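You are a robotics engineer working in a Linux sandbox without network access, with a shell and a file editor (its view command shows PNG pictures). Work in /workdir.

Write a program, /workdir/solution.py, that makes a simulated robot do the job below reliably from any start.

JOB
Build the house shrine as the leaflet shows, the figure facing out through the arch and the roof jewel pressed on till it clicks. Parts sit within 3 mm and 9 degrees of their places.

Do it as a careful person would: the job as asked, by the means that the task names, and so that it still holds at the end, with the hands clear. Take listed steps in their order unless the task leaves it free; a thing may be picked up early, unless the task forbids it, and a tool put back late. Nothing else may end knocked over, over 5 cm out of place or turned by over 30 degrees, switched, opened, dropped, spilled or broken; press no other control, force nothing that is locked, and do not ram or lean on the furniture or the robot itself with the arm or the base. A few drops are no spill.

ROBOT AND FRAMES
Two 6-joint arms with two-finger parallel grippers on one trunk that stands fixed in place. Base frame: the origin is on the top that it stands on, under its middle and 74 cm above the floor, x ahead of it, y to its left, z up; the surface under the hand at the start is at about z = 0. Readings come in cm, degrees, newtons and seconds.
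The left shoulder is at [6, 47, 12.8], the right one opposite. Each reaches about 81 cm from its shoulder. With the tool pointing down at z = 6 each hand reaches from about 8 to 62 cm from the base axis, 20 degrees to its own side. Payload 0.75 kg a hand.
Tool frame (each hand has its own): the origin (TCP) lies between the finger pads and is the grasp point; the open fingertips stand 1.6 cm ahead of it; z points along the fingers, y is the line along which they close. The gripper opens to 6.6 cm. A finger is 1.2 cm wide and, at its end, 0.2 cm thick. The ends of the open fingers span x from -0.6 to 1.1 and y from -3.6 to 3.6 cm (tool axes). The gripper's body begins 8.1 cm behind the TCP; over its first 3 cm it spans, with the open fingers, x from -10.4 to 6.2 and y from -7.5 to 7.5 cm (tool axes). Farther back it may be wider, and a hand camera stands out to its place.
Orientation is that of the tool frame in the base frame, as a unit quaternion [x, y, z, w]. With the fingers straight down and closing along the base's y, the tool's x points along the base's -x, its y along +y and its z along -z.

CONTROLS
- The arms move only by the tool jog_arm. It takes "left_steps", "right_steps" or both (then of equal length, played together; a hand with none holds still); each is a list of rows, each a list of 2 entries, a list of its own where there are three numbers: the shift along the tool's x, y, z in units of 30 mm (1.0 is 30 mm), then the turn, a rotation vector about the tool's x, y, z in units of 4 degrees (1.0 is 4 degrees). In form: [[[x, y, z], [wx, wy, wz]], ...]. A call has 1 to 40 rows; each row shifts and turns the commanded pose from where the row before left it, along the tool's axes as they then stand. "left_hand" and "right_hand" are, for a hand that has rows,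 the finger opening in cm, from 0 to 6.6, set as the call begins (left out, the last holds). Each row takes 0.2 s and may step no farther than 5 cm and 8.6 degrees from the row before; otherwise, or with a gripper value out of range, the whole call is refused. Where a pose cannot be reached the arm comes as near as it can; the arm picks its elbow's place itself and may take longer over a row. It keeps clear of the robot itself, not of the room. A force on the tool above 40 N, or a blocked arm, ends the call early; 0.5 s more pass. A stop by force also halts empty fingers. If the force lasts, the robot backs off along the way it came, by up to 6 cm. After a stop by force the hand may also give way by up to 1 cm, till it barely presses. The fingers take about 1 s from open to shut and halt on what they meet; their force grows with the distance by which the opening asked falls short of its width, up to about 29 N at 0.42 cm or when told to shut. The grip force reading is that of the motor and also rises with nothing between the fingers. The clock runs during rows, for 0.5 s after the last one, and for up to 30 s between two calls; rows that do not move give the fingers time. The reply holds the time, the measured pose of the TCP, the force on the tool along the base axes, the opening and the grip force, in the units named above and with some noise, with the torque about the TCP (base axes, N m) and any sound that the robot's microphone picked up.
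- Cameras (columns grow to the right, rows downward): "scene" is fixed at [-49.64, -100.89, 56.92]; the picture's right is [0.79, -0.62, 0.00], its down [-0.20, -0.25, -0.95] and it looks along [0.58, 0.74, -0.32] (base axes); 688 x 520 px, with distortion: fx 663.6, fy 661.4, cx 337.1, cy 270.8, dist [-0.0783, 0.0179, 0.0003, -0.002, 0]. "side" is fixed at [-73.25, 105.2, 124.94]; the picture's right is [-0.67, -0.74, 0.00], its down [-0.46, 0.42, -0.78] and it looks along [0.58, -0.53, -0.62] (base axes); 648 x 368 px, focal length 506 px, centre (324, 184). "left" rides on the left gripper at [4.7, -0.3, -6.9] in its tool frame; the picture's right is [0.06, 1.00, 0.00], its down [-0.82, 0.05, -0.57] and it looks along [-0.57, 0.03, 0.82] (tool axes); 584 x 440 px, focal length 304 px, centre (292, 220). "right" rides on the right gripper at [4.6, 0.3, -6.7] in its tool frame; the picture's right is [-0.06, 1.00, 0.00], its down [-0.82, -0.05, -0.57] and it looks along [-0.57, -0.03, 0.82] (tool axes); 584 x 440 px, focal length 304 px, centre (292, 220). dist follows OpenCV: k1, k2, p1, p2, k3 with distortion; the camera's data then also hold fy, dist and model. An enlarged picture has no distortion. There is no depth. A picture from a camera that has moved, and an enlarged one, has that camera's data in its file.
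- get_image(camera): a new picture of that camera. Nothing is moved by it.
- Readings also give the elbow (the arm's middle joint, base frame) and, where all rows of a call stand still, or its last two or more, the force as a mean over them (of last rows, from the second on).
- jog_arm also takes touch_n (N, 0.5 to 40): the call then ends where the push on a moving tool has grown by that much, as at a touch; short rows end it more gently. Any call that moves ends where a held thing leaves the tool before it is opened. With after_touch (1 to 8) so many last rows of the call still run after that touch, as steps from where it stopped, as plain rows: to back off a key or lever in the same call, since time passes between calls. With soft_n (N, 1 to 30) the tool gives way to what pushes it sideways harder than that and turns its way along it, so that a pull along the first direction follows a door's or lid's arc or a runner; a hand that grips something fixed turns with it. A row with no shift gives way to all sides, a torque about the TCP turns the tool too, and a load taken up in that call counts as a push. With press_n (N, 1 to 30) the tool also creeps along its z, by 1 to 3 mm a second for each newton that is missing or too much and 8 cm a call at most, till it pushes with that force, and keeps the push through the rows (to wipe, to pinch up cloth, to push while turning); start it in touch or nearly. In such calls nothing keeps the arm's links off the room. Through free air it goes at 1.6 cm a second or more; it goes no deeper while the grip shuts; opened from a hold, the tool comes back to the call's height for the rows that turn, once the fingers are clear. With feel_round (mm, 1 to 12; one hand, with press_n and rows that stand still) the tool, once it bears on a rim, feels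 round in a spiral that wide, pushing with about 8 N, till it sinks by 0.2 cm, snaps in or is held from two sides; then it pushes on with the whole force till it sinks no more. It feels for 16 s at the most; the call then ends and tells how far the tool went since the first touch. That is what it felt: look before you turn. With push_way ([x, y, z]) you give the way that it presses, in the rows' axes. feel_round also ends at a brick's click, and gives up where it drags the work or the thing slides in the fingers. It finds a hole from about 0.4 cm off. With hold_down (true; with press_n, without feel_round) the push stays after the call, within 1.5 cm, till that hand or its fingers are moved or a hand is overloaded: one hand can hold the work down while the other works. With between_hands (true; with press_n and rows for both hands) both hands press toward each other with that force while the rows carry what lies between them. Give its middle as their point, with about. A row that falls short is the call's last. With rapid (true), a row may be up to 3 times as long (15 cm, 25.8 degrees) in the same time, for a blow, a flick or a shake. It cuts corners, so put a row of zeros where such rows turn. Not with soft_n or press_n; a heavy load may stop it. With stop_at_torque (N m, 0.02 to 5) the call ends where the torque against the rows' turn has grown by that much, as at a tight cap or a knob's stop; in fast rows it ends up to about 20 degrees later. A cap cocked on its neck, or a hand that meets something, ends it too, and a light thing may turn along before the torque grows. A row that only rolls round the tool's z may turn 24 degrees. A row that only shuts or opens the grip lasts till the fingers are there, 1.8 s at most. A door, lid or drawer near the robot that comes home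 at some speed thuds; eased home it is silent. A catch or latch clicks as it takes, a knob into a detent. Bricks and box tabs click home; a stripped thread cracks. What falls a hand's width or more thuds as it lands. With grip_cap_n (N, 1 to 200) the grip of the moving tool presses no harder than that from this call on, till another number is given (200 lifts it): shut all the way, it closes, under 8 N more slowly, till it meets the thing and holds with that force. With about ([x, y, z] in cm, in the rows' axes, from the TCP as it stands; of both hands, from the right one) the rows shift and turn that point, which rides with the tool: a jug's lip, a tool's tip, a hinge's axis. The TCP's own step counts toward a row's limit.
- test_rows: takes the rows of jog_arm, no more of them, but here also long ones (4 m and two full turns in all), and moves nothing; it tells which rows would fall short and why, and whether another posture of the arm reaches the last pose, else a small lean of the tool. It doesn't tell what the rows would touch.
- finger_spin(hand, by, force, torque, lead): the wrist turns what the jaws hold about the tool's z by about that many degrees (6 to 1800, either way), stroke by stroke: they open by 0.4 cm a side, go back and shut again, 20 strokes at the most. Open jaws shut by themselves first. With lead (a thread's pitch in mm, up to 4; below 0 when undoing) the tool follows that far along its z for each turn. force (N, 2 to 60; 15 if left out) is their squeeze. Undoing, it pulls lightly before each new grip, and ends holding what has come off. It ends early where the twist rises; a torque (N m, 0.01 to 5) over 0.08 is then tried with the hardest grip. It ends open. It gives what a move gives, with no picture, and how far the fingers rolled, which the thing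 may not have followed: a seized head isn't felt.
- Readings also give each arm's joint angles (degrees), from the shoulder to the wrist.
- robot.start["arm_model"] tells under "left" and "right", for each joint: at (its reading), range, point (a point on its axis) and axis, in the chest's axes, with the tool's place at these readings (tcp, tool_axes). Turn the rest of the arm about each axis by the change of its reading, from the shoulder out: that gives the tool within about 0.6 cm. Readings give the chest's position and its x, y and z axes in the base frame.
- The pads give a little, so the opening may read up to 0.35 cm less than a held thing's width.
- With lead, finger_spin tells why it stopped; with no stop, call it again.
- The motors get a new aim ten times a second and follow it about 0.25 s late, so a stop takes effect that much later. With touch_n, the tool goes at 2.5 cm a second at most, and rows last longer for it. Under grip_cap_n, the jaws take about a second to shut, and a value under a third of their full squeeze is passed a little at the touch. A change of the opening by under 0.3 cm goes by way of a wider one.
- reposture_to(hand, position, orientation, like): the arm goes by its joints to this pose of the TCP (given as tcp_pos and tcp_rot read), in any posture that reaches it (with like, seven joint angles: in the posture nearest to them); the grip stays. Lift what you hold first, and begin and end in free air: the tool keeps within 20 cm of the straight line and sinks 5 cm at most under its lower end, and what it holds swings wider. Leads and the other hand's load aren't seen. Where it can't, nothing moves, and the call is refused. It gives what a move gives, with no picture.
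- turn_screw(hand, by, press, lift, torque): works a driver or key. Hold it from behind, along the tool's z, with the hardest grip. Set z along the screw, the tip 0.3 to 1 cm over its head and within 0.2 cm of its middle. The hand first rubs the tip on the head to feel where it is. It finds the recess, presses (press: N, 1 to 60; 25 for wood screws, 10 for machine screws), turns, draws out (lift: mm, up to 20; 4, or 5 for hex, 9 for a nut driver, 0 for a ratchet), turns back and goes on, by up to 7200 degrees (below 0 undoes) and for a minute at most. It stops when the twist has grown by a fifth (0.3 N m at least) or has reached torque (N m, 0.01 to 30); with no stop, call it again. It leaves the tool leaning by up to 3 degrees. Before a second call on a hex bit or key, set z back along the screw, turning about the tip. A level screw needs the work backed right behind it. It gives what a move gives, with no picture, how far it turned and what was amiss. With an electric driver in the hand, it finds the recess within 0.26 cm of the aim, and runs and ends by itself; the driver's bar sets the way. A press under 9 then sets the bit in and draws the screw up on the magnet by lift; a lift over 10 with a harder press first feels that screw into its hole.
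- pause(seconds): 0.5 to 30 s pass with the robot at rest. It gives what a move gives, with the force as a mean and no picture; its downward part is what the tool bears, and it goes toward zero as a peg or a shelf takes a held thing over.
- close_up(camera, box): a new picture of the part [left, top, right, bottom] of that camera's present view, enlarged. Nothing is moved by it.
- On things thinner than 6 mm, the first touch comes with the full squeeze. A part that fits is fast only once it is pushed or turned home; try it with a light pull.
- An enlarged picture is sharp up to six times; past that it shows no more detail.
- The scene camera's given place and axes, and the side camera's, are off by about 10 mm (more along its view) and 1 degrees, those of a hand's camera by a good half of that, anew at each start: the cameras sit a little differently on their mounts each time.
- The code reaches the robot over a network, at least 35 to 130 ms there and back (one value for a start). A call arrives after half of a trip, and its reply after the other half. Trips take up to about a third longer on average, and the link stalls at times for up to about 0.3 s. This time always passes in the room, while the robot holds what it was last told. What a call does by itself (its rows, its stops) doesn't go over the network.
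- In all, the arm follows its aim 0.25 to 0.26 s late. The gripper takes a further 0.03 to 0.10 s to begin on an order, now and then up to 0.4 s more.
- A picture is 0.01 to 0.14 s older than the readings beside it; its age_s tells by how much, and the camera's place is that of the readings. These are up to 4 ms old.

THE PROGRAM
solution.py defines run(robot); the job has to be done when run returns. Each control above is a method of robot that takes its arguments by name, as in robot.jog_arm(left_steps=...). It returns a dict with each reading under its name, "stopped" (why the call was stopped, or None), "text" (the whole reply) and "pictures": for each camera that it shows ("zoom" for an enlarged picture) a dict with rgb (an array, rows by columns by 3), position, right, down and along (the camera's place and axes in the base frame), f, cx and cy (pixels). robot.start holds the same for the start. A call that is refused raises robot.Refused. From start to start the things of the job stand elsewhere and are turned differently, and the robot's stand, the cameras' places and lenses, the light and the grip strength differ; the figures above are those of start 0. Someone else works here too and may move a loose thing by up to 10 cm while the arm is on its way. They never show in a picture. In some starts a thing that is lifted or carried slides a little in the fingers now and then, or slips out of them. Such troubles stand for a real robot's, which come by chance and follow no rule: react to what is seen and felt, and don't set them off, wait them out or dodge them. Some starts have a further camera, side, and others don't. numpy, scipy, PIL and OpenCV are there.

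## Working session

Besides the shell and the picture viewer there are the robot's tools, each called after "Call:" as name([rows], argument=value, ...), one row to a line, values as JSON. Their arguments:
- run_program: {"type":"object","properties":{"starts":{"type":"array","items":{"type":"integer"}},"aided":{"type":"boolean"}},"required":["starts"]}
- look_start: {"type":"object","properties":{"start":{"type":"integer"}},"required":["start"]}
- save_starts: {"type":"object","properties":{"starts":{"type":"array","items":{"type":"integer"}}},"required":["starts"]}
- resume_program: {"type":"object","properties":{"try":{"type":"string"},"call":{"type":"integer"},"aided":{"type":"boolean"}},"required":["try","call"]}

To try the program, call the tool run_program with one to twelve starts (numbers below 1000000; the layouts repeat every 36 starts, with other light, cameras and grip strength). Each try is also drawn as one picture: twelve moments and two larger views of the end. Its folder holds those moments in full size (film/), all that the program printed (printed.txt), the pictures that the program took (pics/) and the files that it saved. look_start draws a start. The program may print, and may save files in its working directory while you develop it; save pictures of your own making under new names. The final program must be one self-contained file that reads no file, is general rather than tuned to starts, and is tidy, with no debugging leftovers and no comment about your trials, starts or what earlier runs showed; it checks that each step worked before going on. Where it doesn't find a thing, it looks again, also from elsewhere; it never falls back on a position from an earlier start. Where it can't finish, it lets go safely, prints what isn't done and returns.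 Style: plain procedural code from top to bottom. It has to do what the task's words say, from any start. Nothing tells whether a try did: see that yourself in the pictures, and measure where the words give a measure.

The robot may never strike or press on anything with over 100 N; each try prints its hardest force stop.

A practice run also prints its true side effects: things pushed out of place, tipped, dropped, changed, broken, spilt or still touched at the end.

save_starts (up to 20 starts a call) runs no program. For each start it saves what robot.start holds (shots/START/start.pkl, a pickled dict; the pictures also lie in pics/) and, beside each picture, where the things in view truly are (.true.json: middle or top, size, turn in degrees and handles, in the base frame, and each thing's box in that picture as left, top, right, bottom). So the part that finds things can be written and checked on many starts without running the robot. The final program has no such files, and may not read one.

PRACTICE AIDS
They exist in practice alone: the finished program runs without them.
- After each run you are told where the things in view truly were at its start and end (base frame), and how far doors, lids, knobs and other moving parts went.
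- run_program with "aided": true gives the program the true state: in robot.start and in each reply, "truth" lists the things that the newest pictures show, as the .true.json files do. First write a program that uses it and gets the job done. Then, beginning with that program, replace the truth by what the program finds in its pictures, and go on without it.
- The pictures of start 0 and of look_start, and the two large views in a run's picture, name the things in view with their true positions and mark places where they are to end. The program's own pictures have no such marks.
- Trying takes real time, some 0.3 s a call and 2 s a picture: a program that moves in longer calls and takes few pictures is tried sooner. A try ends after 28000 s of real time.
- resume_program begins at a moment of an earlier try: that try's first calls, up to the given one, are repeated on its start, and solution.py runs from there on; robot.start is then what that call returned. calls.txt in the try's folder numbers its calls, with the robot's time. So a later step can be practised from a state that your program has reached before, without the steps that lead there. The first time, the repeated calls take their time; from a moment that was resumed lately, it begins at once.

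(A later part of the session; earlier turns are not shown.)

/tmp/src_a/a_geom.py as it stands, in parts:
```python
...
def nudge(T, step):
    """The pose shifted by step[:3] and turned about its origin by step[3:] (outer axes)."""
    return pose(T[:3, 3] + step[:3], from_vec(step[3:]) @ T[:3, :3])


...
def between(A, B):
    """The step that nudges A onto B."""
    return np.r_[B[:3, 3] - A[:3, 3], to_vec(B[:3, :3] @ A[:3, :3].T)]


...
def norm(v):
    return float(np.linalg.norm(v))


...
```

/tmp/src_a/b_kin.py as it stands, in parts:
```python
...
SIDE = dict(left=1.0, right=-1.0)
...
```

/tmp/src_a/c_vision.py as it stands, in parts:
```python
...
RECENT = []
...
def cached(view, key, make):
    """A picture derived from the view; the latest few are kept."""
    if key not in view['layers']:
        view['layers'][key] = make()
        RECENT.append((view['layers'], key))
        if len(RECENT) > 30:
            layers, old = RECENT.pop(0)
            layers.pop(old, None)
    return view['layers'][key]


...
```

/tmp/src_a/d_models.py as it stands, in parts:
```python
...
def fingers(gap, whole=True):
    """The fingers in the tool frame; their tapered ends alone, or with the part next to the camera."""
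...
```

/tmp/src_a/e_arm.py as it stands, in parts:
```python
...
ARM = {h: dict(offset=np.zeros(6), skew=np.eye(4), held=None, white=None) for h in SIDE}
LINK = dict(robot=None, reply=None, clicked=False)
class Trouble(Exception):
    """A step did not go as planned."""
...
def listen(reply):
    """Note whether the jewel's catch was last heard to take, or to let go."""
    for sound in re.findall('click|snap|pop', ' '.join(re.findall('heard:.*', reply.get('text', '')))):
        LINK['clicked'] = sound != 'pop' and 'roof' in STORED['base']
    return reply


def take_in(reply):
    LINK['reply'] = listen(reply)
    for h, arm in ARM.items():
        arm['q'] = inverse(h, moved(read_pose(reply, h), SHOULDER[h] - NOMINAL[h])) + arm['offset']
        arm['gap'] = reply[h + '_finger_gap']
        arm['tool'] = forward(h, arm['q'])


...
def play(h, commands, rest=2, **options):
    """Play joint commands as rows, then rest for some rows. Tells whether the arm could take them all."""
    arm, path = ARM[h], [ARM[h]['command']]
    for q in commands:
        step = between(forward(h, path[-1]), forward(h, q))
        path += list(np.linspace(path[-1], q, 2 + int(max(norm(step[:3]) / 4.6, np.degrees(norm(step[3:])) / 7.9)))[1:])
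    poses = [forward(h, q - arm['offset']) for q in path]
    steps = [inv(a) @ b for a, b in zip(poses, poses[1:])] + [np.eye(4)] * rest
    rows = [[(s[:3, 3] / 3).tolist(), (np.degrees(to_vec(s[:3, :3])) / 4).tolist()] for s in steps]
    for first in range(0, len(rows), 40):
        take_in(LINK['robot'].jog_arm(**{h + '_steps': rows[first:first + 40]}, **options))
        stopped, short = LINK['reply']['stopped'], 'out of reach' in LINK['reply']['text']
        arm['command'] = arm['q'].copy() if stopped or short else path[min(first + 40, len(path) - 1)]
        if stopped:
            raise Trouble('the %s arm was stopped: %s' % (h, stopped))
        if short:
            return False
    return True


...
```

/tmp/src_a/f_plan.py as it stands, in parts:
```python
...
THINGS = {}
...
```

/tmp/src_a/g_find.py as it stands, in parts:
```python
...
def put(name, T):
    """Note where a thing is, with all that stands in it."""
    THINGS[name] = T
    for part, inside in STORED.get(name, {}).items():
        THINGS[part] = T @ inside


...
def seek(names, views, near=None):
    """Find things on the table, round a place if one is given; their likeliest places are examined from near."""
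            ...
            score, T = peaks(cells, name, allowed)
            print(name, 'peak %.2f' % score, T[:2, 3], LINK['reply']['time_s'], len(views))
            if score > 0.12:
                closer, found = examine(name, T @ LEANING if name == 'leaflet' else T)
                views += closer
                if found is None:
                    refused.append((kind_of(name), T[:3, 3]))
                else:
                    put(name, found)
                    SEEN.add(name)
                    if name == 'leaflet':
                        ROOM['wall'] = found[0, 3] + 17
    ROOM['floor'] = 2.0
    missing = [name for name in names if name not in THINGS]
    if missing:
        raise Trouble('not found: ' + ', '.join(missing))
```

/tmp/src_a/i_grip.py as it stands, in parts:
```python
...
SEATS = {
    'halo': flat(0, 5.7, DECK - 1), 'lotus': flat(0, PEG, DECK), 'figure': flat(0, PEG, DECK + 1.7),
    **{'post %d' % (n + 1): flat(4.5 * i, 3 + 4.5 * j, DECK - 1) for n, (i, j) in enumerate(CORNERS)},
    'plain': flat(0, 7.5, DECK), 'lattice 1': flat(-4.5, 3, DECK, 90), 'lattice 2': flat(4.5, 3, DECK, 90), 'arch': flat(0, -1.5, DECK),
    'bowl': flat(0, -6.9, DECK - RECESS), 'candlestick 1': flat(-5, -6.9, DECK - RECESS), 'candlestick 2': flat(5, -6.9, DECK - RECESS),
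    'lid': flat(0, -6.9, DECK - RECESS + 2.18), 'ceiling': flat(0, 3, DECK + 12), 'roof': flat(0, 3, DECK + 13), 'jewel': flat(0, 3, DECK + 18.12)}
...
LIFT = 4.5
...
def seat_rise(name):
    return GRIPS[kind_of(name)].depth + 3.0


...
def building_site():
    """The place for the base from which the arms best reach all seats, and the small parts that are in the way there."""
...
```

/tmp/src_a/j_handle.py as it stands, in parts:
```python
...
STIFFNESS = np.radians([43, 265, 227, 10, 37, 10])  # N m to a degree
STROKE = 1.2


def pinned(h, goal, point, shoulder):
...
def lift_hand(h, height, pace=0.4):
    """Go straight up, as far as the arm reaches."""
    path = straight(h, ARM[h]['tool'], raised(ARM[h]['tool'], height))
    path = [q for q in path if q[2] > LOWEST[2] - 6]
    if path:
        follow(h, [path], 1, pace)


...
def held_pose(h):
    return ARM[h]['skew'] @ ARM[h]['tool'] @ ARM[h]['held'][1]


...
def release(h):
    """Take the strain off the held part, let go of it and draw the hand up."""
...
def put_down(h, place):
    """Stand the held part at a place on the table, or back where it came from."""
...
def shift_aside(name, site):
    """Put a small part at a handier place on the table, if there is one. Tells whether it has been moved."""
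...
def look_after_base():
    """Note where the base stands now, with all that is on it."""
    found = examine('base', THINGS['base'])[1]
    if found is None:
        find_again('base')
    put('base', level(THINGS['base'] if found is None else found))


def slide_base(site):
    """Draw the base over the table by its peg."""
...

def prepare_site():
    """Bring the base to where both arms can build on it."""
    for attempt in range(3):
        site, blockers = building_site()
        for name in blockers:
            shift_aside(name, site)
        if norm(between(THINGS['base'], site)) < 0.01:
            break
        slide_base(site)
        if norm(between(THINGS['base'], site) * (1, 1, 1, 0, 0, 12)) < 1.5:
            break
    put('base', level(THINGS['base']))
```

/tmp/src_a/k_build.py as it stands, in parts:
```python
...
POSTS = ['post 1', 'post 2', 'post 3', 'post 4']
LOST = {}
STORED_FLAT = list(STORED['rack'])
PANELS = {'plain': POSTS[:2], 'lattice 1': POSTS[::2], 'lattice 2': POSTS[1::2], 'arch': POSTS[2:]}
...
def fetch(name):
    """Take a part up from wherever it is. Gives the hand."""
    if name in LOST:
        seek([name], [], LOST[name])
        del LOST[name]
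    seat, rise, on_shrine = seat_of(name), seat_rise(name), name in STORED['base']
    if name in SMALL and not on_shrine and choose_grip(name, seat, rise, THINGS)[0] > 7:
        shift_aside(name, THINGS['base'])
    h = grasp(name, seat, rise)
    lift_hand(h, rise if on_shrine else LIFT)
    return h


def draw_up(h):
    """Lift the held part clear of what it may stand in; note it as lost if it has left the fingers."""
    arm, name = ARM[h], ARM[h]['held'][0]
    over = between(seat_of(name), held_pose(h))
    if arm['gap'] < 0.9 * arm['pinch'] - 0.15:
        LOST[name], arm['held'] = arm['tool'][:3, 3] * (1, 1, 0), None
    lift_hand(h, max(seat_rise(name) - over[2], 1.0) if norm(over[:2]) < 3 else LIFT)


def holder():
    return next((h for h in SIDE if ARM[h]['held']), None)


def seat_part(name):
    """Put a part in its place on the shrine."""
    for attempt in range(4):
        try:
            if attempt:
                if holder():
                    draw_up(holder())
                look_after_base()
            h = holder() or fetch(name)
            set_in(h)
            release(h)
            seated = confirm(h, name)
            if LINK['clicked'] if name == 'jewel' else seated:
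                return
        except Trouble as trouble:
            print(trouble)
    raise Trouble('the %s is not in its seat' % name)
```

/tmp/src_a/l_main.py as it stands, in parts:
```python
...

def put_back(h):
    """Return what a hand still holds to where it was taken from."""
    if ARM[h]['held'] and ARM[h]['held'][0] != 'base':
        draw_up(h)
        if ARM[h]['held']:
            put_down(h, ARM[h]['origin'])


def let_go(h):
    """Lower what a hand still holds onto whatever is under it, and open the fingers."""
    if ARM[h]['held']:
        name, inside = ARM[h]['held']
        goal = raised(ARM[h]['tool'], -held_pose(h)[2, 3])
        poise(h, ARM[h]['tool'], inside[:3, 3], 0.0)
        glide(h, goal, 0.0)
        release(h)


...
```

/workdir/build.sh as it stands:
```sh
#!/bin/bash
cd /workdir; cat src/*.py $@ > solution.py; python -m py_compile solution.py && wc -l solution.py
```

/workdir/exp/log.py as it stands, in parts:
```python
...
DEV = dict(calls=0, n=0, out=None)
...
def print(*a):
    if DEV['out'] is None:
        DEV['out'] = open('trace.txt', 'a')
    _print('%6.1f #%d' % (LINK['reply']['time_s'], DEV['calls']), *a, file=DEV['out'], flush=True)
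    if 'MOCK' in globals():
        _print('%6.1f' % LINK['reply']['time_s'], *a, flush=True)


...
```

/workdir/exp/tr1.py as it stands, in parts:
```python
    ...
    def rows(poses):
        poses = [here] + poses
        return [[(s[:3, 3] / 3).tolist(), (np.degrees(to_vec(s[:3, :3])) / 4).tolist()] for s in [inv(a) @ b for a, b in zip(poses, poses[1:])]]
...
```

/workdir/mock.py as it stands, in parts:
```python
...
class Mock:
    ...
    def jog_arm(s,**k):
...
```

```bash
cd /workdir && grep -n -B12 -A6 '!!' runs/024_start13/trace.txt | sed 's/  */ /g' | cut -c1-150 | head -70
```

```text
145- 753.6 #288 gauge 36 post 4 ++ OK 0.90 [0.97 0.87] moved [-0.24 -0.1 0.03 -0.11 1.13 -0.07] off [ 0.01 -0.03 0.01 -0.14 0.7 0.02] sd [0.33 0.26 0.
146- 753.6 #288 >> insert True
147- 760.2 #293 gauge 37 post 4 ++ OK 0.92 [0.92 0.92] moved [ 0.03 -0.04 -0.02 -0.26 0.25 -0.13] off [ 0.03 -0.04 -0.02 -0.26 0.25 -0.13] sd [0.43 0.
148- 760.2 #293 >> confirm True
149- 760.2 #293 CHECKPOINT post 4 cpu 179
150- 760.2 #293 ===== ceiling
151- 777.2 #297 sight 38 ceiling left True share 1.00 suits 0.84 [ 0.16 0.14 0.04 -0.08 -0.22 0.12]
152- 778.8 #298 poise 1 [ 0. -0.16 2.72 -1.5 3.57 0.25] q [ 49. 26. 91. -21. 80. 127.]
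153- 780.5 #299 sink 1.70: 1.83 [ 0.02 0.07 -0.78 2.13 -0.05] fz 1.8
154- 782.1 #300 sink 0.60: 0.61 [ 0.01 0. -0.21 0.56 0.1 ] fz 1.2
155- 783.8 #301 sink 0.01: -0.03 [ 0.01 -0.04 0. -0.34 0.07] fz 1.7
156- 785.8 #302 grasped ceiling left gap 2.93 32.8 tilt 24
157: 785.8 #303 !! stopped in row 7 (left hand): the held thing left the tool; the commanded pose is now the measured one ["left joints allow a turn a
158- 788.0 #303 the left arm was stopped: stopped in row 7 (left hand): the held thing left the tool; the commanded pose is now the measured one
159- 801.2 #308 examined base [22.4 -4.81 -0.02] -75.1 2 share 0.94 suits 0.59
160- 820.1 #314 ceiling peak 1.05 [37. 21.5] 820.1 3
161- 832.2 #318 examined ceiling [37.09 21.62 0.04] 71.4 2 share 0.89 suits 0.51
162- 847.4 #322 sight 41 ceiling left True share 1.00 suits 0.87 [ 0.08 0.12 0.02 -0.07 -0.19 0.18]
163- 852.8 #326 poise 4 [ 0.07 0.13 2.93 -0.96 3.58 0.07] q [ 50. 25. 91. -21. 80. 127.]
164- 854.4 #327 sink 1.70: 1.94 [ 0.16 0.29 -0.21 2.13 -0.07] fz 2.9
165- 856.1 #328 sink 0.60: 0.74 [ 0.02 0.05 -0.21 0.86 0.11] fz 2.0
166- 857.8 #329 sink 0.14: 0.19 [-0.06 -0.05 0.02 0.3 0.28] fz 0.7
167- 859.4 #330 sink -0.10: -0.11 [-0.11 -0.06 0.23 -0.01 0.25] fz 7.8
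168- 861.5 #331 grasped ceiling left gap 2.93 33.5 tilt 24
169: 863.5 #333 !! stopped in row 9 (left hand): the held thing left the tool; the commanded pose is now the measured one ["left joints allow a turn a
170- 866.1 #333 the left arm was stopped: stopped in row 9 (left hand): the held thing left the tool; the commanded pose is now the measured one
171- 877.1 #338 examined base [22.35 -4.76 0.02] -74.8 2 share 0.93 suits 0.61
172- 890.5 #342 ceiling peak 1.03 [39. 19.5] 890.5 2
173- 900.5 #346 examined ceiling [39.07 19.48 0.02] 68.8 2 share 0.99 suits 0.64
174- 913.2 #350 sight 44 ceiling left True share 1.00 suits 0.87 [ 0.1 0.14 0.03 -0.08 -0.12 0.14]
175- 914.8 #351 poise 1 [-0.09 0.03 2.66 -0.92 3.36 -0.12] q [ 50. 30. 85. -22. 81. 124.]
--
226-1086.5 #431 sink 0.60: 0.66 [-0.02 0.05 -1.03 -0.7 0.22] fz 1.2
227-1088.1 #432 sink 0.06: 0.07 [ 0.04 0.12 -0.24 -0.42 0.04] fz 1.1
228-1090.2 #433 grasped jewel right gap 2.11 32.5 tilt 12
229-1103.2 #439 gauge 55 jewel ++ OK 0.63 [0.69 0.57] moved [-0.03 -0.25 -0. 0.27 -0.94 -0.08] off [-0.28 -0.4 2.32 0.11 -1.88 0. ] sd [0.66 0.68 0.54
230-1107.8 #441 poise 2 [ 0.01 -0.03 2.28 0.72 0.48 0.06] q [ 62. 16. 64. 9. 90. -42.]
231-1109.7 #442 sink 1.90: 2.11 [-0.06 0.04 0.97 0.36 0.22] fz 1.9
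232-1111.6 #443 sink 1.90: 1.47 [ 0.02 -0.05 0.12 0.46 -0.15] fz 2.8
233-1113.4 #444 sink 1.90: 1.80 [-0. -0.05 0.17 0.63 0.09] fz 2.0
234-1119.7 #448 gauge 56 jewel +++ OK 0.71 [0.58 0.88 0.71] moved [-0.01 0.02 0.01 -0.01 0.14 -0.01] off [-0.01 -0.11 1.76 0.06 0.69 -0. ] sd [0.46 0.
235-1124.6 #449 sink 1.60: 1.82 [0.05 0.03 0.4 0.65 0.12] fz 2.4
236-1127.5 #450 sink 0.55: 0.67 [-0.04 -0.04 0.2 0.34 -0.03] fz 3.1
237-1129.2 #451 sink 0.27: 0.36 [-0.03 -0.02 0.18 0.34 -0.15] fz 2.0
238:1129.2 #452 !! None ["right joints allow a turn about the tool's z of: [220.0, -130.0]", 'heard: snap']
239-1130.8 #452 sink -0.04: 0.02 [-0.04 -0.03 0.19 0.34 -0.13] fz 7.7
240-1132.5 #453 sink -0.30: 0.03 [-0.09 -0.01 0.57 0.79 -0.08] fz 9.7
241-1134.1 #454 sink -0.45: 0.02 [-0.12 -0.03 0.8 1.26 -0. ] fz 12.0
242-1134.1 #456 gauge 57 jewel ++ OK 0.81 [0.94 0.73] moved [ 0.07 0.04 -0.03 0.05 0.36 -0.03] off [-0.01 0.03 -0.02 0.85 1.61 0. ] sd [0.49 0.54 0.48
243-1138.3 #457 press 6 [ 0.02 -0.07 -0.01] [1.7, 3.2, 13.7] 0
244-1140.0 #458 press 11 [ 0.07 -0.22 0.01] [2.3, 7.0, 18.6] 0
245-1141.6 #459 press 16 [ 0.1 -0.26 -0.03] [1.9, 5.8, 23.7] 0
246-1143.3 #460 press 21 [ 0.17 -0.5 -0.3 ] [1.3, 4.5, 24.5] 0
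247-1144.9 #461 press 26 [ 0.08 -0.6 -0.23] [3.1, 6.3, 34.3] 0
248:1144.9 #462 !! stopped in row 5 (right hand): the force on the tool passed its limit at 40 N (the readings are from after the stop); the commanded
249-1146.7 #462 the right arm was stopped: stopped in row 5 (right hand): the force on the tool passed its limit at 40 N (the readings are from after 
250-1160.6 #467 examined base [22.24 -4.93 -0.07] -75.1 2 share 0.57 suits 0.25
251-1181.0 #471 base peak 0.20 [22. -5.] 1181.0 2
252-1193.0 #475 examined base [22.28 -4.9 -0. ] -75.1 2 share 0.64 suits 0.20
253-1193.0 #475 base peak 0.22 [23.5 -1.5] 1193.0 4
254-1209.1 #479 examined base [23.3 -2.6 -0.01] -91.9 2 share 0.26 suits 0.05
--
262-1305.7 #505 sink 1.90: 1.70 [-0.05 -0.09 0.06 0.45 -0.2 ] fz 1.9
263-1307.6 #506 sink 1.90: 1.71 [ 0.11 -0.05 0.05 0.12 0.03] fz 3.0
264-1313.9 #510 gauge 64 jewel +++ OK 0.56 [0.57 0.76 0.48] moved [-0.01 0.02 0.1 0.02 -0.04 -0. ] off [ 0.1 -0.1 1.75 0. 0.18 0. ] sd [0.47 0.51 0.46
265-1319.3 #511 sink 1.60: 1.69 [0.02 0.02 0.15 0.56 0.15] fz 1.7
266-1322.2 #512 sink 0.55: 0.82 [-0.27 0.01 0.55 0.6 -0.16] fz 8.7
267-1323.8 #513 sink 0.42: 0.62 [-0.26 -0.02 0.55 0.6 0.01] fz 2.0
268-1325.5 #514 sink 0.22: 0.30 [-0.19 -0.07 0.44 0.37 0.03] fz 2.3
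269-1327.2 #515 sink -0.10: -0.05 [-0.26 0. 0.56 0.6 0.13] fz 8.6
```

```bash
cd /workdir && python - <<'E'
def sub(f,a,b,n=1):
    s=open(f).read(); assert s.count(a)>=1,(f,a); assert n==0 or s.count(a)==n,(f,a,s.count(a)); open(f,'w').write(s.replace(a,b))
s=open('src/j_handle.py').read()
a=s.index('def prepare_site')
s=s[:a]+'''def holder():
    return next((h for h in SIDE if ARM[h]['held']), None)


def draw_up(h):
    """Lift the held part clear of what it may stand in; note it as lost if it has left the fingers."""
    arm, name = ARM[h], ARM[h]['held'][0]
    over = between(THINGS['base'] @ SEATS[name], held_pose(h))
    if arm['gap'] < 0.9 * arm['pinch'] - 0.15:
        LOST[name], arm['held'] = arm['tool'][:3, 3] * (1, 1, 0), None
    lift_hand(h, max(seat_rise(name) - over[2], 1.0) if norm(over[:2]) < 3 else LIFT)


def put_back(h):
    """Return what a hand still holds to where it was taken from."""
    if ARM[h]['held'] and ARM[h]['held'][0] == 'base':
        release(h)
    if ARM[h]['held']:
        draw_up(h)
    if ARM[h]['held']:
        put_down(h, ARM[h]['origin'])


def find_lost():
    for name in list(LOST):
        seek([name], [], LOST[name])
        del LOST[name]


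def prepare_site():
    """Bring the base to where both arms can build on it."""
    for attempt in range(5):
        try:
            if attempt:
                for h in SIDE:
                    put_back(h)
                look_after_base()
                find_lost()
            site, blockers = building_site()
            if all(shift_aside(name, site) for name in blockers) and norm(between(THINGS['base'], site)) > 0.01:
                slide_base(site)
            if norm(between(THINGS['base'], site) * (1, 1, 1, 0, 0, 12)) < 1.5:
                return
        except Trouble as trouble:
            print(trouble)
'''
open('src/j_handle.py','w').write(s)
sub('src/j_handle.py','STROKE = 1.2\n','STROKE = 1.2\nLOST = {}\n')
sub('src/k_build.py','LOST = {}\n','')
s=open('src/k_build.py').read()
a=s.index('def draw_up');b=s.index('def seat_part')
s=s[:a]+s[b:]
open('src/k_build.py','w').write(s)
sub('src/k_build.py','''    if name in LOST:
        seek([name], [], LOST[name])
        del LOST[name]
''','''    find_lost()
''')
s=open('src/l_main.py').read()
a=s.index('def put_back');b=s.index('def let_go')
s=s[:a]+s[b:]
open('src/l_main.py','w').write(s)
sub('src/e_arm.py','''        take_in(LINK['robot'].jog_arm(**{h + '_steps': rows[first:first + 40]}, **options))
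''','''        try:
            take_in(LINK['robot'].jog_arm(**{h + '_steps': rows[first:first + 40]}, **options))
        except LINK['robot'].Refused as refusal:
            raise Trouble('a move of the %s arm was refused: %s' % (h, refusal))
''')
sub('src/c_vision.py','if len(RECENT) > 30:','if len(RECENT) > 20:')
sub('src/g_find.py',"put(name, found)\n","put(name, found if name == 'leaflet' else nudge(found, np.zeros(6)))\n")
sub('src/g_find.py',"put(name, found if name == 'leaflet' else nudge(found, np.zeros(6)))\n","put(name, found)\n")
sub('exp/log.py','''            return r
        return f
''','''            if k == 'jog_arm' and 'out of reach' in r['text']:
                print('   ?? short', [l[:200] for l in extra if 'out of reach' in l], [np.round(ARM[h]['q']) for h in SIDE])
                DEV['score'] += '?'
            return r
        return f
''')
E
sed -n '/^def look_after_base/,/^def holder/p' src/j_handle.py; sleep 240; sort -n /tmp/p1.txt /tmp/p2.txt
```

```text
def look_after_base():
    """Note where the base stands now, with all that is on it."""
    found = examine('base', THINGS['base'])[1]
    if found is None:
        find_again('base')
    put('base', level(THINGS['base'] if found is None else found))


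def slide_base(site):
    """Draw the base over the table by its peg."""
    h = grasp('base', site, LIFT)
    inside = ARM[h]['held'][1]
    start = held_pose(h)
    follow(h, [inverse(h, way(start, flat(*site[:2, 3], start[2, 3], yaw_of(site)))[1:] @ inv(inside))], 2, 0.25)
    release(h)
    put('base', flat(*THINGS['base'][:2, 3], 0, yaw_of(site)))
    look_after_base()


def holder():
20 t 1032 cpu 47  | site [20. -3.] 24
22 t 1018 cpu 43  | site [30. -9.] 24
23 t 1063 cpu 46  | site [22. -5.] 12
24 t 1099 cpu 42  | site [24. -3.] 12; aside candlestick 2
25 t 1036 cpu 44  | site [28. -5.] -12
26 t 1061 cpu 54  | site [28. -7.] 24; aside lotus
27 t 1113 cpu 46  | site [22. -7.] 24; aside figure; aside candlestick 1
28 t 1077 cpu 50  | site [32. -5.] 24; aside lotus
29 t 1010 cpu 34  | site [18. -1.] 12
31 t 1071 cpu 46  | site [22. -7.] 24; aside lotus
33 t 1056 cpu 46  | site [24. -3.] 0
```

```bash
cd /workdir && sleep 45; sort -n /tmp/p1.txt /tmp/p2.txt | tail -6; pgrep -f plan.py; ./build.sh exp/log.py && OMP_NUM_THREADS=1 FAST=1 python plan.py 50
```

```text
30 t 1087 cpu 51  | site [22. -5.] 24; aside candlestick 1
31 t 1071 cpu 46  | site [22. -7.] 24; aside lotus
32 t 1063 cpu 50  | site [22.  1.] 12; cost lattice 1 4.9
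33 t 1056 cpu 46  | site [24. -3.] 0
34 t 1091 cpu 49  | site [24. -5.] 24; aside lid
35 t 1092 cpu 49  | site [24. -5.] 0; aside candlestick 1
2284 solution.py
50 t 1131 cpu 43  | site [24. -5.] 12; aside candlestick 1; aside candlestick 2
```

Call:
run_program(starts=[1046,1049,1051,1054,1057,1058,1063,1071])

```text
start 1046: the program ran to its end; ended at 1936 s after 910 calls; force stops 0; side effects: none; picture: runs/029_start1046/film.png
truly, at the start (base frame, cm): shrine base middle [36.1, 2.6, 1.7], turned -85.0 degrees; lotus seat middle [20.5, -34.9, 1.3], turned 40.0 degrees; robed figure middle [15.1, -2.4, 3.7], turned -69.0 degrees; leaf halo middle [30.5, -38.0, 6.6], turned -1.0 degrees; lattice panel middle [30.9, -20.2, 6.5], turned -1.0 degrees; arch panel middle [30.8, -24.6, 6.5], turned -1.0 degrees; lattice panel middle [30.7, -29.0, 6.5], turned -1.0 degrees; plain panel middle [30.6, -33.4, 6.5], turned -1.0 degrees; grooved post middle [26.6, 32.5, 8.0], turned -79.0 degrees; grooved post middle [27.6, 27.6, 8.0], turned -79.0 degrees; grooved post middle [28.5, 22.7, 8.0], turned -79.0 degrees; grooved post middle [29.5, 17.8, 8.0], turned -79.0 degrees; ceiling board middle [43.9, 22.2, 1.2], turned -81.0 degrees; shrine roof middle [49.1, 41.4, 3.0], turned -165.0 degrees; candlestick middle [31.8, -48.9, 3.2], turned -7.0 degrees; candlestick middle [50.6, -6.9, 3.2], turned 44.0 degrees
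truly, at the end (base frame, cm): shrine base middle [23.1, 1.2, 1.7], turned -74.0 degrees; lotus seat middle [25.7, 2.0, 3.7], turned 107.0 degrees; robed figure middle [25.7, 2.0, 7.8], turned -74.0 degrees; leaf halo middle [28.5, 2.8, 7.0], turned 106.0 degrees; lattice panel middle [27.3, -2.3, 8.3], turned -164.0 degrees; arch panel middle [21.7, 0.8, 8.3], turned -74.0 degrees; lattice panel middle [24.6, 6.4, 8.3], turned -164.0 degrees; plain panel middle [30.3, 3.3, 8.3], turned 106.0 degrees; grooved post middle [29.0, 7.7, 8.4], turned 106.0 degrees; grooved post middle [31.5, -1.0, 8.4], turned 106.0 degrees; grooved post middle [20.4, 5.1, 8.4], turned 18.0 degrees; grooved post middle [22.9, -3.6, 8.4], turned -74.0 degrees; ceiling board middle [26.0, 2.0, 15.6], turned 17.0 degrees; shrine roof middle [25.9, 2.0, 18.4], turned 107.0 degrees; candlestick middle [17.9, -5.5, 5.0], turned 26.0 degrees; candlestick middle [15.0, 4.1, 5.0], turned 49.0 degrees
built 18 True ? ha. lo. fi. po. po. po. po. plfxfxfx. la. la. ar. bo. ca. ca. li. ce. ro. je~. cpu 410 MB 445

start 1049: the program ran to its end; ended at 1960 s after 882 calls; force stops 0; side effects: none; picture: runs/029_start1049/film.png
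truly, at the start (base frame, cm): shrine base middle [40.2, -1.3, 1.7], turned 90.0 degrees; lotus seat middle [22.9, -24.2, 1.3], turned 25.0 degrees; robed figure middle [44.4, -17.0, 3.7], turned 91.0 degrees; leaf halo middle [38.2, -43.0, 6.6], turned 2.0 degrees; lattice panel middle [37.4, -25.3, 6.5], turned 2.0 degrees; arch panel middle [37.6, -29.6, 6.5], turned 2.0 degrees; lattice panel middle [37.8, -34.0, 6.5], turned 2.0 degrees; plain panel middle [38.0, -38.4, 6.5], turned 2.0 degrees; grooved post middle [19.9, 33.0, 8.0], turned -56.0 degrees; grooved post middle [22.7, 28.9, 8.0], turned -56.0 degrees; grooved post middle [25.5, 24.7, 8.0], turned -56.0 degrees; grooved post middle [28.3, 20.6, 8.0], turned -56.0 degrees; ceiling board middle [42.6, 17.7, 1.2], turned -84.0 degrees; shrine roof middle [46.6, 42.0, 3.0], turned 79.0 degrees; candlestick middle [36.2, -15.5, 3.2], turned -149.0 degrees; candlestick middle [26.8, 9.5, 3.2], turned 71.0 degrees
truly, at the end (base frame, cm): shrine base middle [24.5, -5.2, 1.7], turned 101.0 degrees; lotus seat middle [21.9, -5.7, 3.7], turned -169.0 degrees; robed figure middle [21.8, -5.7, 7.8], turned 101.0 degrees; leaf halo middle [19.0, -6.2, 7.0], turned 101.0 degrees; lattice panel middle [20.8, -1.3, 8.3], turned -169.0 degrees; arch panel middle [26.0, -4.9, 8.3], turned -79.0 degrees; lattice panel middle [22.4, -10.2, 8.3], turned 11.0 degrees; plain panel middle [17.2, -6.6, 8.3], turned 101.0 degrees; grooved post middle [25.2, -0.5, 8.4], turned -79.0 degrees; grooved post middle [26.9, -9.3, 8.4], turned -79.0 degrees; grooved post middle [16.3, -2.2, 8.4], turned -79.0 degrees; grooved post middle [18.0, -11.1, 8.4], turned -78.0 degrees; ceiling board middle [21.6, -5.8, 15.6],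 turned 11.0 degrees; shrine roof middle [21.6, -5.8, 18.4], turned 101.0 degrees; candlestick middle [32.2, -8.7, 5.0], turned -18.0 degrees; candlestick middle [30.4, 1.0, 5.0], turned -23.0 degrees
built 18 True  ha. lo. fi. po. po. po. po. pl. la. la. ar. box. ca. ca. li. ce. ro. je~. cpu 392 MB 461

start 1051: the program ran to its end; ended at 1853 s after 845 calls; force stops 0; side effects: none; picture: runs/029_start1051/film.png
truly, at the start (base frame, cm): shrine base middle [34.2, -1.3, 1.7], turned -95.0 degrees; lotus seat middle [48.8, -39.4, 1.3], turned -5.0 degrees; robed figure middle [50.4, -12.4, 3.7], turned 46.0 degrees; leaf halo middle [38.5, -39.9, 6.6], turned 3.0 degrees; lattice panel middle [37.6, -22.2, 6.5], turned 3.0 degrees; arch panel middle [37.8, -26.6, 6.5], turned 3.0 degrees; lattice panel middle [38.0, -31.0, 6.5], turned 3.0 degrees; plain panel middle [38.3, -35.4, 6.5], turned 3.0 degrees; grooved post middle [20.9, 35.3, 8.0], turned -90.0 degrees; grooved post middle [20.9, 30.3, 8.0], turned -90.0 degrees; grooved post middle [21.0, 25.3, 8.0], turned -90.0 degrees; grooved post middle [21.0, 20.3, 8.0], turned -90.0 degrees; ceiling board middle [40.9, 16.1, 1.2], turned 176.0 degrees; shrine roof middle [51.5, 40.7, 3.0], turned -66.0 degrees; candlestick middle [54.8, -31.6, 3.2], turned 110.0 degrees; candlestick middle [25.8, -17.3, 3.2], turned 128.0 degrees
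truly, at the end (base frame, cm): shrine base middle [24.8, -4.6, 1.7], turned -73.0 degrees; lotus seat middle [27.4, -3.8, 3.7], turned -72.0 degrees; robed figure middle [27.5, -3.8, 7.8], turned -69.0 degrees; leaf halo middle [30.3, -3.0, 7.0], turned -73.0 degrees; lattice panel middle [29.0, -8.0, 8.3], turned 17.0 degrees; arch panel middle [23.4, -5.1, 8.3], turned 107.0 degrees; lattice panel middle [26.3, 0.5, 8.3], turned 17.0 degrees; plain panel middle [32.0, -2.4, 8.3], turned 107.0 degrees; grooved post middle [24.7, -9.4, 8.4], turned 107.0 degrees; grooved post middle [22.1, -0.8, 8.4], turned 107.0 degrees; grooved post middle [33.3, -6.7, 8.4], turned -73.0 degrees; grooved post middle [30.7, 1.9, 8.4], turned -73.0 degrees; ceiling board middle [27.7, -3.8, 15.6], turned -73.0 degrees; shrine roof middle [27.7, -3.8, 18.4], turned 107.0 degrees; candlestick middle [19.7, -11.4, 5.0], turned 129.0 degrees; candlestick middle [16.8, -1.9, 5.0], turned 84.0 degrees
built 18 True  ha. lo. fi?. po. po. po. po. pl. la. la. ar. bo. ca. ca. li. ce. ro. je~. cpu 389 MB 445

start 1054: the program ran to its end; ended at 2009 s after 946 calls; force stops 0; side effects: none; picture: runs/029_start1054/film.png
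truly, at the start (base frame, cm): shrine base middle [41.6, 1.3, 1.7], turned 84.0 degrees; lotus seat middle [25.2, 1.7, 1.3], turned -122.0 degrees; robed figure middle [33.6, -11.1, 3.7], turned -49.0 degrees; leaf halo middle [35.6, -34.6, 6.6], turned -4.0 degrees; lattice panel middle [36.9, -16.9, 6.5], turned -4.0 degrees; arch panel middle [36.6, -21.3, 6.5], turned -4.0 degrees; lattice panel middle [36.3, -25.7, 6.5], turned -4.0 degrees; plain panel middle [35.9, -30.1, 6.5], turned -4.0 degrees; grooved post middle [17.9, 42.0, 8.0], turned -51.0 degrees; grooved post middle [21.1, 38.1, 8.0], turned -51.0 degrees; grooved post middle [24.2, 34.2, 8.0], turned -51.0 degrees; grooved post middle [27.3, 30.3, 8.0], turned -51.0 degrees; ceiling board middle [42.3, 22.1, 1.2], turned -61.0 degrees; shrine roof middle [45.2, 48.6, 3.0], turned -60.0 degrees; candlestick middle [13.4, -21.3, 3.2], turned -34.0 degrees; candlestick middle [22.5, -35.4, 3.2], turned 121.0 degrees
truly, at the end (base frame, cm): shrine base middle [24.6, -4.8, 1.7], turned 108.0 degrees; lotus seat middle [22.0, -5.6, 3.7], turned -71.0 degrees; robed figure middle [22.0, -5.5, 7.8], turned 109.0 degrees; leaf halo middle [19.2, -6.5, 7.0], turned 108.0 degrees; lattice panel middle [20.4, -1.4, 8.3], turned -162.0 degrees; arch panel middle [26.1, -4.3, 8.3], turned -72.0 degrees; lattice panel middle [23.2, -9.9, 8.3], turned 18.0 degrees; plain panel middle [17.5, -7.0, 8.3], turned -72.0 degrees; grooved post middle [18.9, -11.4, 8.4], turned -72.0 degrees; grooved post middle [16.1, -2.8, 8.4], turned -72.0 degrees; grooved post middle [27.5, -8.6, 8.4], turned -72.0 degrees; grooved post middle [24.7, 0.0, 8.4], turned -72.0 degrees; ceiling board middle [21.9, -5.7, 15.6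], turned 18.0 degrees; shrine roof middle [21.9, -5.7, 18.4], turned 108.0 degrees; candlestick middle [29.6, 2.2, 5.0], turned 74.0 degrees; candlestick middle [32.7, -7.4, 5.0], turned -71.0 degrees
built 18 True  ha. lo. fi. po. po. po. po. pl. la. la. arfx. bo. ca. ca. li. cex. ro. je~. cpu 427 MB 447

start 1057: the program ran to its end; ended at 2006 s after 919 calls; force stops 0; side effects: none; picture: runs/029_start1057/film.png
truly, at the start (base frame, cm): shrine base middle [39.7, -1.1, 1.7], turned -98.0 degrees; lotus seat middle [15.1, -5.0, 1.3], turned -154.0 degrees; robed figure middle [58.6, -21.3, 3.7], turned -144.0 degrees; leaf halo middle [34.6, -41.9, 6.6], turned 4.0 degrees; lattice panel middle [33.4, -24.2, 6.5], turned 4.0 degrees; arch panel middle [33.7, -28.6, 6.5], turned 4.0 degrees; lattice panel middle [34.0, -33.0, 6.5], turned 4.0 degrees; plain panel middle [34.3, -37.3, 6.5], turned 4.0 degrees; grooved post middle [22.2, 32.7, 8.0], turned -115.0 degrees; grooved post middle [20.0, 28.2, 8.0], turned -115.0 degrees; grooved post middle [17.9, 23.7, 8.0], turned -115.0 degrees; grooved post middle [15.7, 19.2, 8.0], turned -115.0 degrees; ceiling board middle [37.0, 21.7, 1.2], turned -109.0 degrees; shrine roof middle [44.3, 42.0, 3.0], turned 22.0 degrees; candlestick middle [50.3, -15.6, 3.2], turned 150.0 degrees; candlestick middle [31.3, -13.3, 3.2], turned 36.0 degrees
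truly, at the end (base frame, cm): shrine base middle [22.2, -4.7, 1.7], turned -75.0 degrees; lotus seat middle [24.8, -4.0, 3.7], turned -77.0 degrees; robed figure middle [24.8, -3.9, 7.8], turned -79.0 degrees; leaf halo middle [27.7, -3.2, 7.0], turned -75.0 degrees; lattice panel middle [26.3, -8.3, 8.3], turned 15.0 degrees; arch panel middle [20.7, -5.1, 8.3], turned 104.0 degrees; lattice panel middle [23.8, 1.3, 8.3], turned 15.0 degrees; plain panel middle [29.5, -2.7, 8.3], turned 104.0 degrees; grooved post middle [21.9, -9.5, 8.4], turned -165.0 degrees; grooved post middle [19.4, 0.2, 8.4], turned 15.0 degrees; grooved post middle [30.6, -7.2, 8.4], turned 105.0 degrees; grooved post middle [28.1, 2.5, 8.4], turned 105.0 degrees; ceiling board middle [25.1, -4.1, 15.7], turned 105.0 degrees; shrine roof middle [25.1, -4.2, 18.5], turned -165.0 degrees; candlestick middle [14.3, -1.6, 5.0], turned 139.0 degrees; candlestick middle [16.8, -11.2, 5.0], turned -68.0 degrees
built 18 True  ha. lo. fi. po. po. po. po. pl. la. la. arfxfx. bo. ca. ca. li. cex. ro. jex~. cpu 412 MB 445

start 1058: the program ran to its end; ended at 1885 s after 894 calls; force stops 0; side effects: none; picture: runs/029_start1058/film.png
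truly, at the start (base frame, cm): shrine base middle [40.7, 0.4, 1.7], turned -88.0 degrees; lotus seat middle [18.5, -33.8, 1.3], turned 150.0 degrees; robed figure middle [14.8, 3.9, 3.7], turned -63.0 degrees; leaf halo middle [38.8, -35.6, 6.6], turned 3.0 degrees; lattice panel middle [38.0, -17.9, 6.5], turned 3.0 degrees; arch panel middle [38.2, -22.3, 6.5], turned 3.0 degrees; lattice panel middle [38.4, -26.7, 6.5], turned 3.0 degrees; plain panel middle [38.6, -31.1, 6.5], turned 3.0 degrees; grooved post middle [18.9, 30.8, 8.0], turned -60.0 degrees; grooved post middle [21.4, 26.5, 8.0], turned -60.0 degrees; grooved post middle [23.9, 22.2, 8.0], turned -60.0 degrees; grooved post middle [26.5, 17.9, 8.0], turned -60.0 degrees; ceiling board middle [43.0, 18.7, 1.2], turned -107.0 degrees; shrine roof middle [41.1, 38.2, 3.0], turned -96.0 degrees; candlestick middle [25.0, 1.5, 3.2], turned -32.0 degrees; candlestick middle [20.3, -4.9, 3.2], turned 170.0 degrees
truly, at the end (base frame, cm): shrine base middle [22.6, -6.9, 1.7], turned -65.0 degrees; lotus seat middle [25.1, -5.7, 3.7], turned 25.0 degrees; robed figure middle [25.1, -5.7, 7.8], turned -69.0 degrees; leaf halo middle [27.8, -4.5, 7.0], turned -64.0 degrees; lattice panel middle [27.2, -9.7, 8.3], turned 25.0 degrees; arch panel middle [21.3, -7.5, 8.3], turned 115.0 degrees; lattice panel middle [23.5, -1.5, 8.3], turned 25.0 degrees; plain panel middle [29.5, -3.7, 8.3], turned 115.0 degrees; grooved post middle [23.2, -11.6, 8.4], turned -65.0 degrees; grooved post middle [19.4, -3.5, 8.4], turned -64.0 degrees; grooved post middle [31.4, -7.8, 8.4], turned -65.0 degrees; grooved post middle [27.5, 0.4, 8.4], turned -65.0 degrees; ceiling board middle [25.4, -5.6, 15.6], turned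 115.0 degrees; shrine roof middle [25.5, -5.6, 18.4], turned 115.0 degrees; candlestick middle [14.4, -5.3, 5.0], turned 36.0 degrees; candlestick middle [18.6, -14.3, 5.0], turned 165.0 degrees
built 18 True  ha. lo. fi. po. po. po. po. pl. la. la. ar. bo. ca. ca. li. ce. ro. je~. cpu 387 MB 464

start 1063: the program ran to its end; ended at 509 s after 139 calls; force stops 0; side effects: none; picture: runs/029_start1063/film.png
truly, at the start (base frame, cm): shrine base middle [34.9, 8.9, 1.7], turned -77.0 degrees; lotus seat middle [50.4, -23.6, 1.3], turned 30.0 degrees; robed figure middle [19.7, -5.4, 3.7], turned -161.0 degrees; leaf halo middle [39.7, -23.0, 6.6], turned 24.0 degrees; lattice panel middle [32.4, -6.8, 6.5], turned 24.0 degrees; arch panel middle [34.2, -10.8, 6.5], turned 24.0 degrees; lattice panel middle [36.0, -14.8, 6.5], turned 24.0 degrees; plain panel middle [37.8, -18.9, 6.5], turned 24.0 degrees; grooved post middle [26.6, 46.6, 8.0], turned -102.0 degrees; grooved post middle [25.6, 41.7, 8.0], turned -102.0 degrees; grooved post middle [24.6, 36.8, 8.0], turned -102.0 degrees; grooved post middle [23.6, 31.9, 8.0], turned -102.0 degrees; ceiling board middle [44.6, 28.5, 1.2], turned 0.0 degrees; shrine roof middle [45.6, 48.3, 3.0], turned 113.0 degrees; candlestick middle [51.9, 8.8, 3.2], turned 61.0 degrees; candlestick middle [33.4, -35.4, 3.2], turned -120.0 degrees
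truly, at the end (base frame, cm): shrine base middle [34.9, 8.9, 1.7], turned -77.0 degrees; lotus seat middle [50.4, -23.6, 1.3], turned 30.0 degrees; robed figure middle [19.7, -5.4, 3.7], turned -161.0 degrees; leaf halo middle [39.7, -23.0, 6.6], turned 24.0 degrees; lattice panel middle [32.4, -6.8, 6.5], turned 24.0 degrees; arch panel middle [34.2, -10.8, 6.5], turned 24.0 degrees; lattice panel middle [36.0, -14.8, 6.5], turned 24.0 degrees; plain panel middle [37.8, -18.9, 6.5], turned 24.0 degrees; grooved post middle [26.6, 46.6, 8.0], turned -102.0 degrees; grooved post middle [25.6, 41.7, 8.0], turned -102.0 degrees; grooved post middle [24.6, 36.8, 8.0], turned -102.0 degrees; grooved post middle [23.6, 31.9, 8.0], turned -102.0 degrees; ceiling board middle [44.6, 28.5, 1.2], turned 0.0 degrees; shrine roof middle [45.6, 48.3, 3.0], turned 113.0 degrees; candlestick middle [51.9, 8.8, 3.2], turned 61.0 degrees; candlestick middle [33.4, -35.4, 3.2], turned -120.0 degrees
built 0 False  cpu 179 MB 517

start 1071: the program ran to its end; ended at 1907 s after 861 calls; force stops 0; side effects: none; picture: runs/029_start1071/film.png
truly, at the start (base frame, cm): shrine base middle [38.4, -1.0, 1.7], turned -86.0 degrees; lotus seat middle [58.5, -34.1, 1.3], turned 166.0 degrees; robed figure middle [15.5, -1.5, 3.7], turned -67.0 degrees; leaf halo middle [39.8, -39.8, 6.6], turned 0.0 degrees; lattice panel middle [39.8, -22.0, 6.5], turned 0.0 degrees; arch panel middle [39.8, -26.4, 6.5], turned 0.0 degrees; lattice panel middle [39.8, -30.8, 6.5], turned 0.0 degrees; plain panel middle [39.8, -35.2, 6.5], turned 0.0 degrees; grooved post middle [25.5, 28.8, 8.0], turned -67.0 degrees; grooved post middle [27.5, 24.3, 8.0], turned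 -67.0 degrees; grooved post middle [29.5, 19.7, 8.0], turned -67.0 degrees; grooved post middle [31.5, 15.1, 8.0], turned -67.0 degrees; ceiling board middle [43.9, 18.3, 1.2], turned 91.0 degrees; shrine roof middle [52.7, 38.7, 3.0], turned 109.0 degrees; candlestick middle [23.5, -12.1, 3.2], turned -21.0 degrees; candlestick middle [38.9, -13.5, 3.2], turned 10.0 degrees
truly, at the end (base frame, cm): shrine base middle [22.3, -0.8, 1.7], turned -86.0 degrees; lotus seat middle [25.0, -0.6, 3.7], turned -176.0 degrees; robed figure middle [25.0, -0.7, 7.8], turned -87.0 degrees; leaf halo middle [28.0, -0.4, 7.0], turned -87.0 degrees; lattice panel middle [25.5, -5.0, 8.3], turned -177.0 degrees; arch panel middle [20.7, -0.8, 8.3], turned -86.0 degrees; lattice panel middle [25.0, 3.9, 8.3], turned 4.0 degrees; plain panel middle [29.7, -0.3, 8.3], turned 93.0 degrees; grooved post middle [29.5, 4.2, 8.4], turned -86.0 degrees; grooved post middle [30.0, -4.8, 8.4], turned 93.0 degrees; grooved post middle [20.5, 3.6, 8.4], turned -86.0 degrees; grooved post middle [21.1, -5.3, 8.4], turned -86.0 degrees; ceiling board middle [25.3, -0.6, 15.6], turned -176.0 degrees; shrine roof middle [25.3, -0.6, 18.4], turned -87.0 degrees; candlestick middle [15.7, -6.2, 5.0], turned -79.0 degrees; candlestick middle [15.1, 3.8, 5.0], turned -31.0 degrees
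built 18 True  ha. lo. fi. po. po. po. po. pl. la. la. ar. bo. ca. ca. li. ce. ro. je~. cpu 402 MB 441
```

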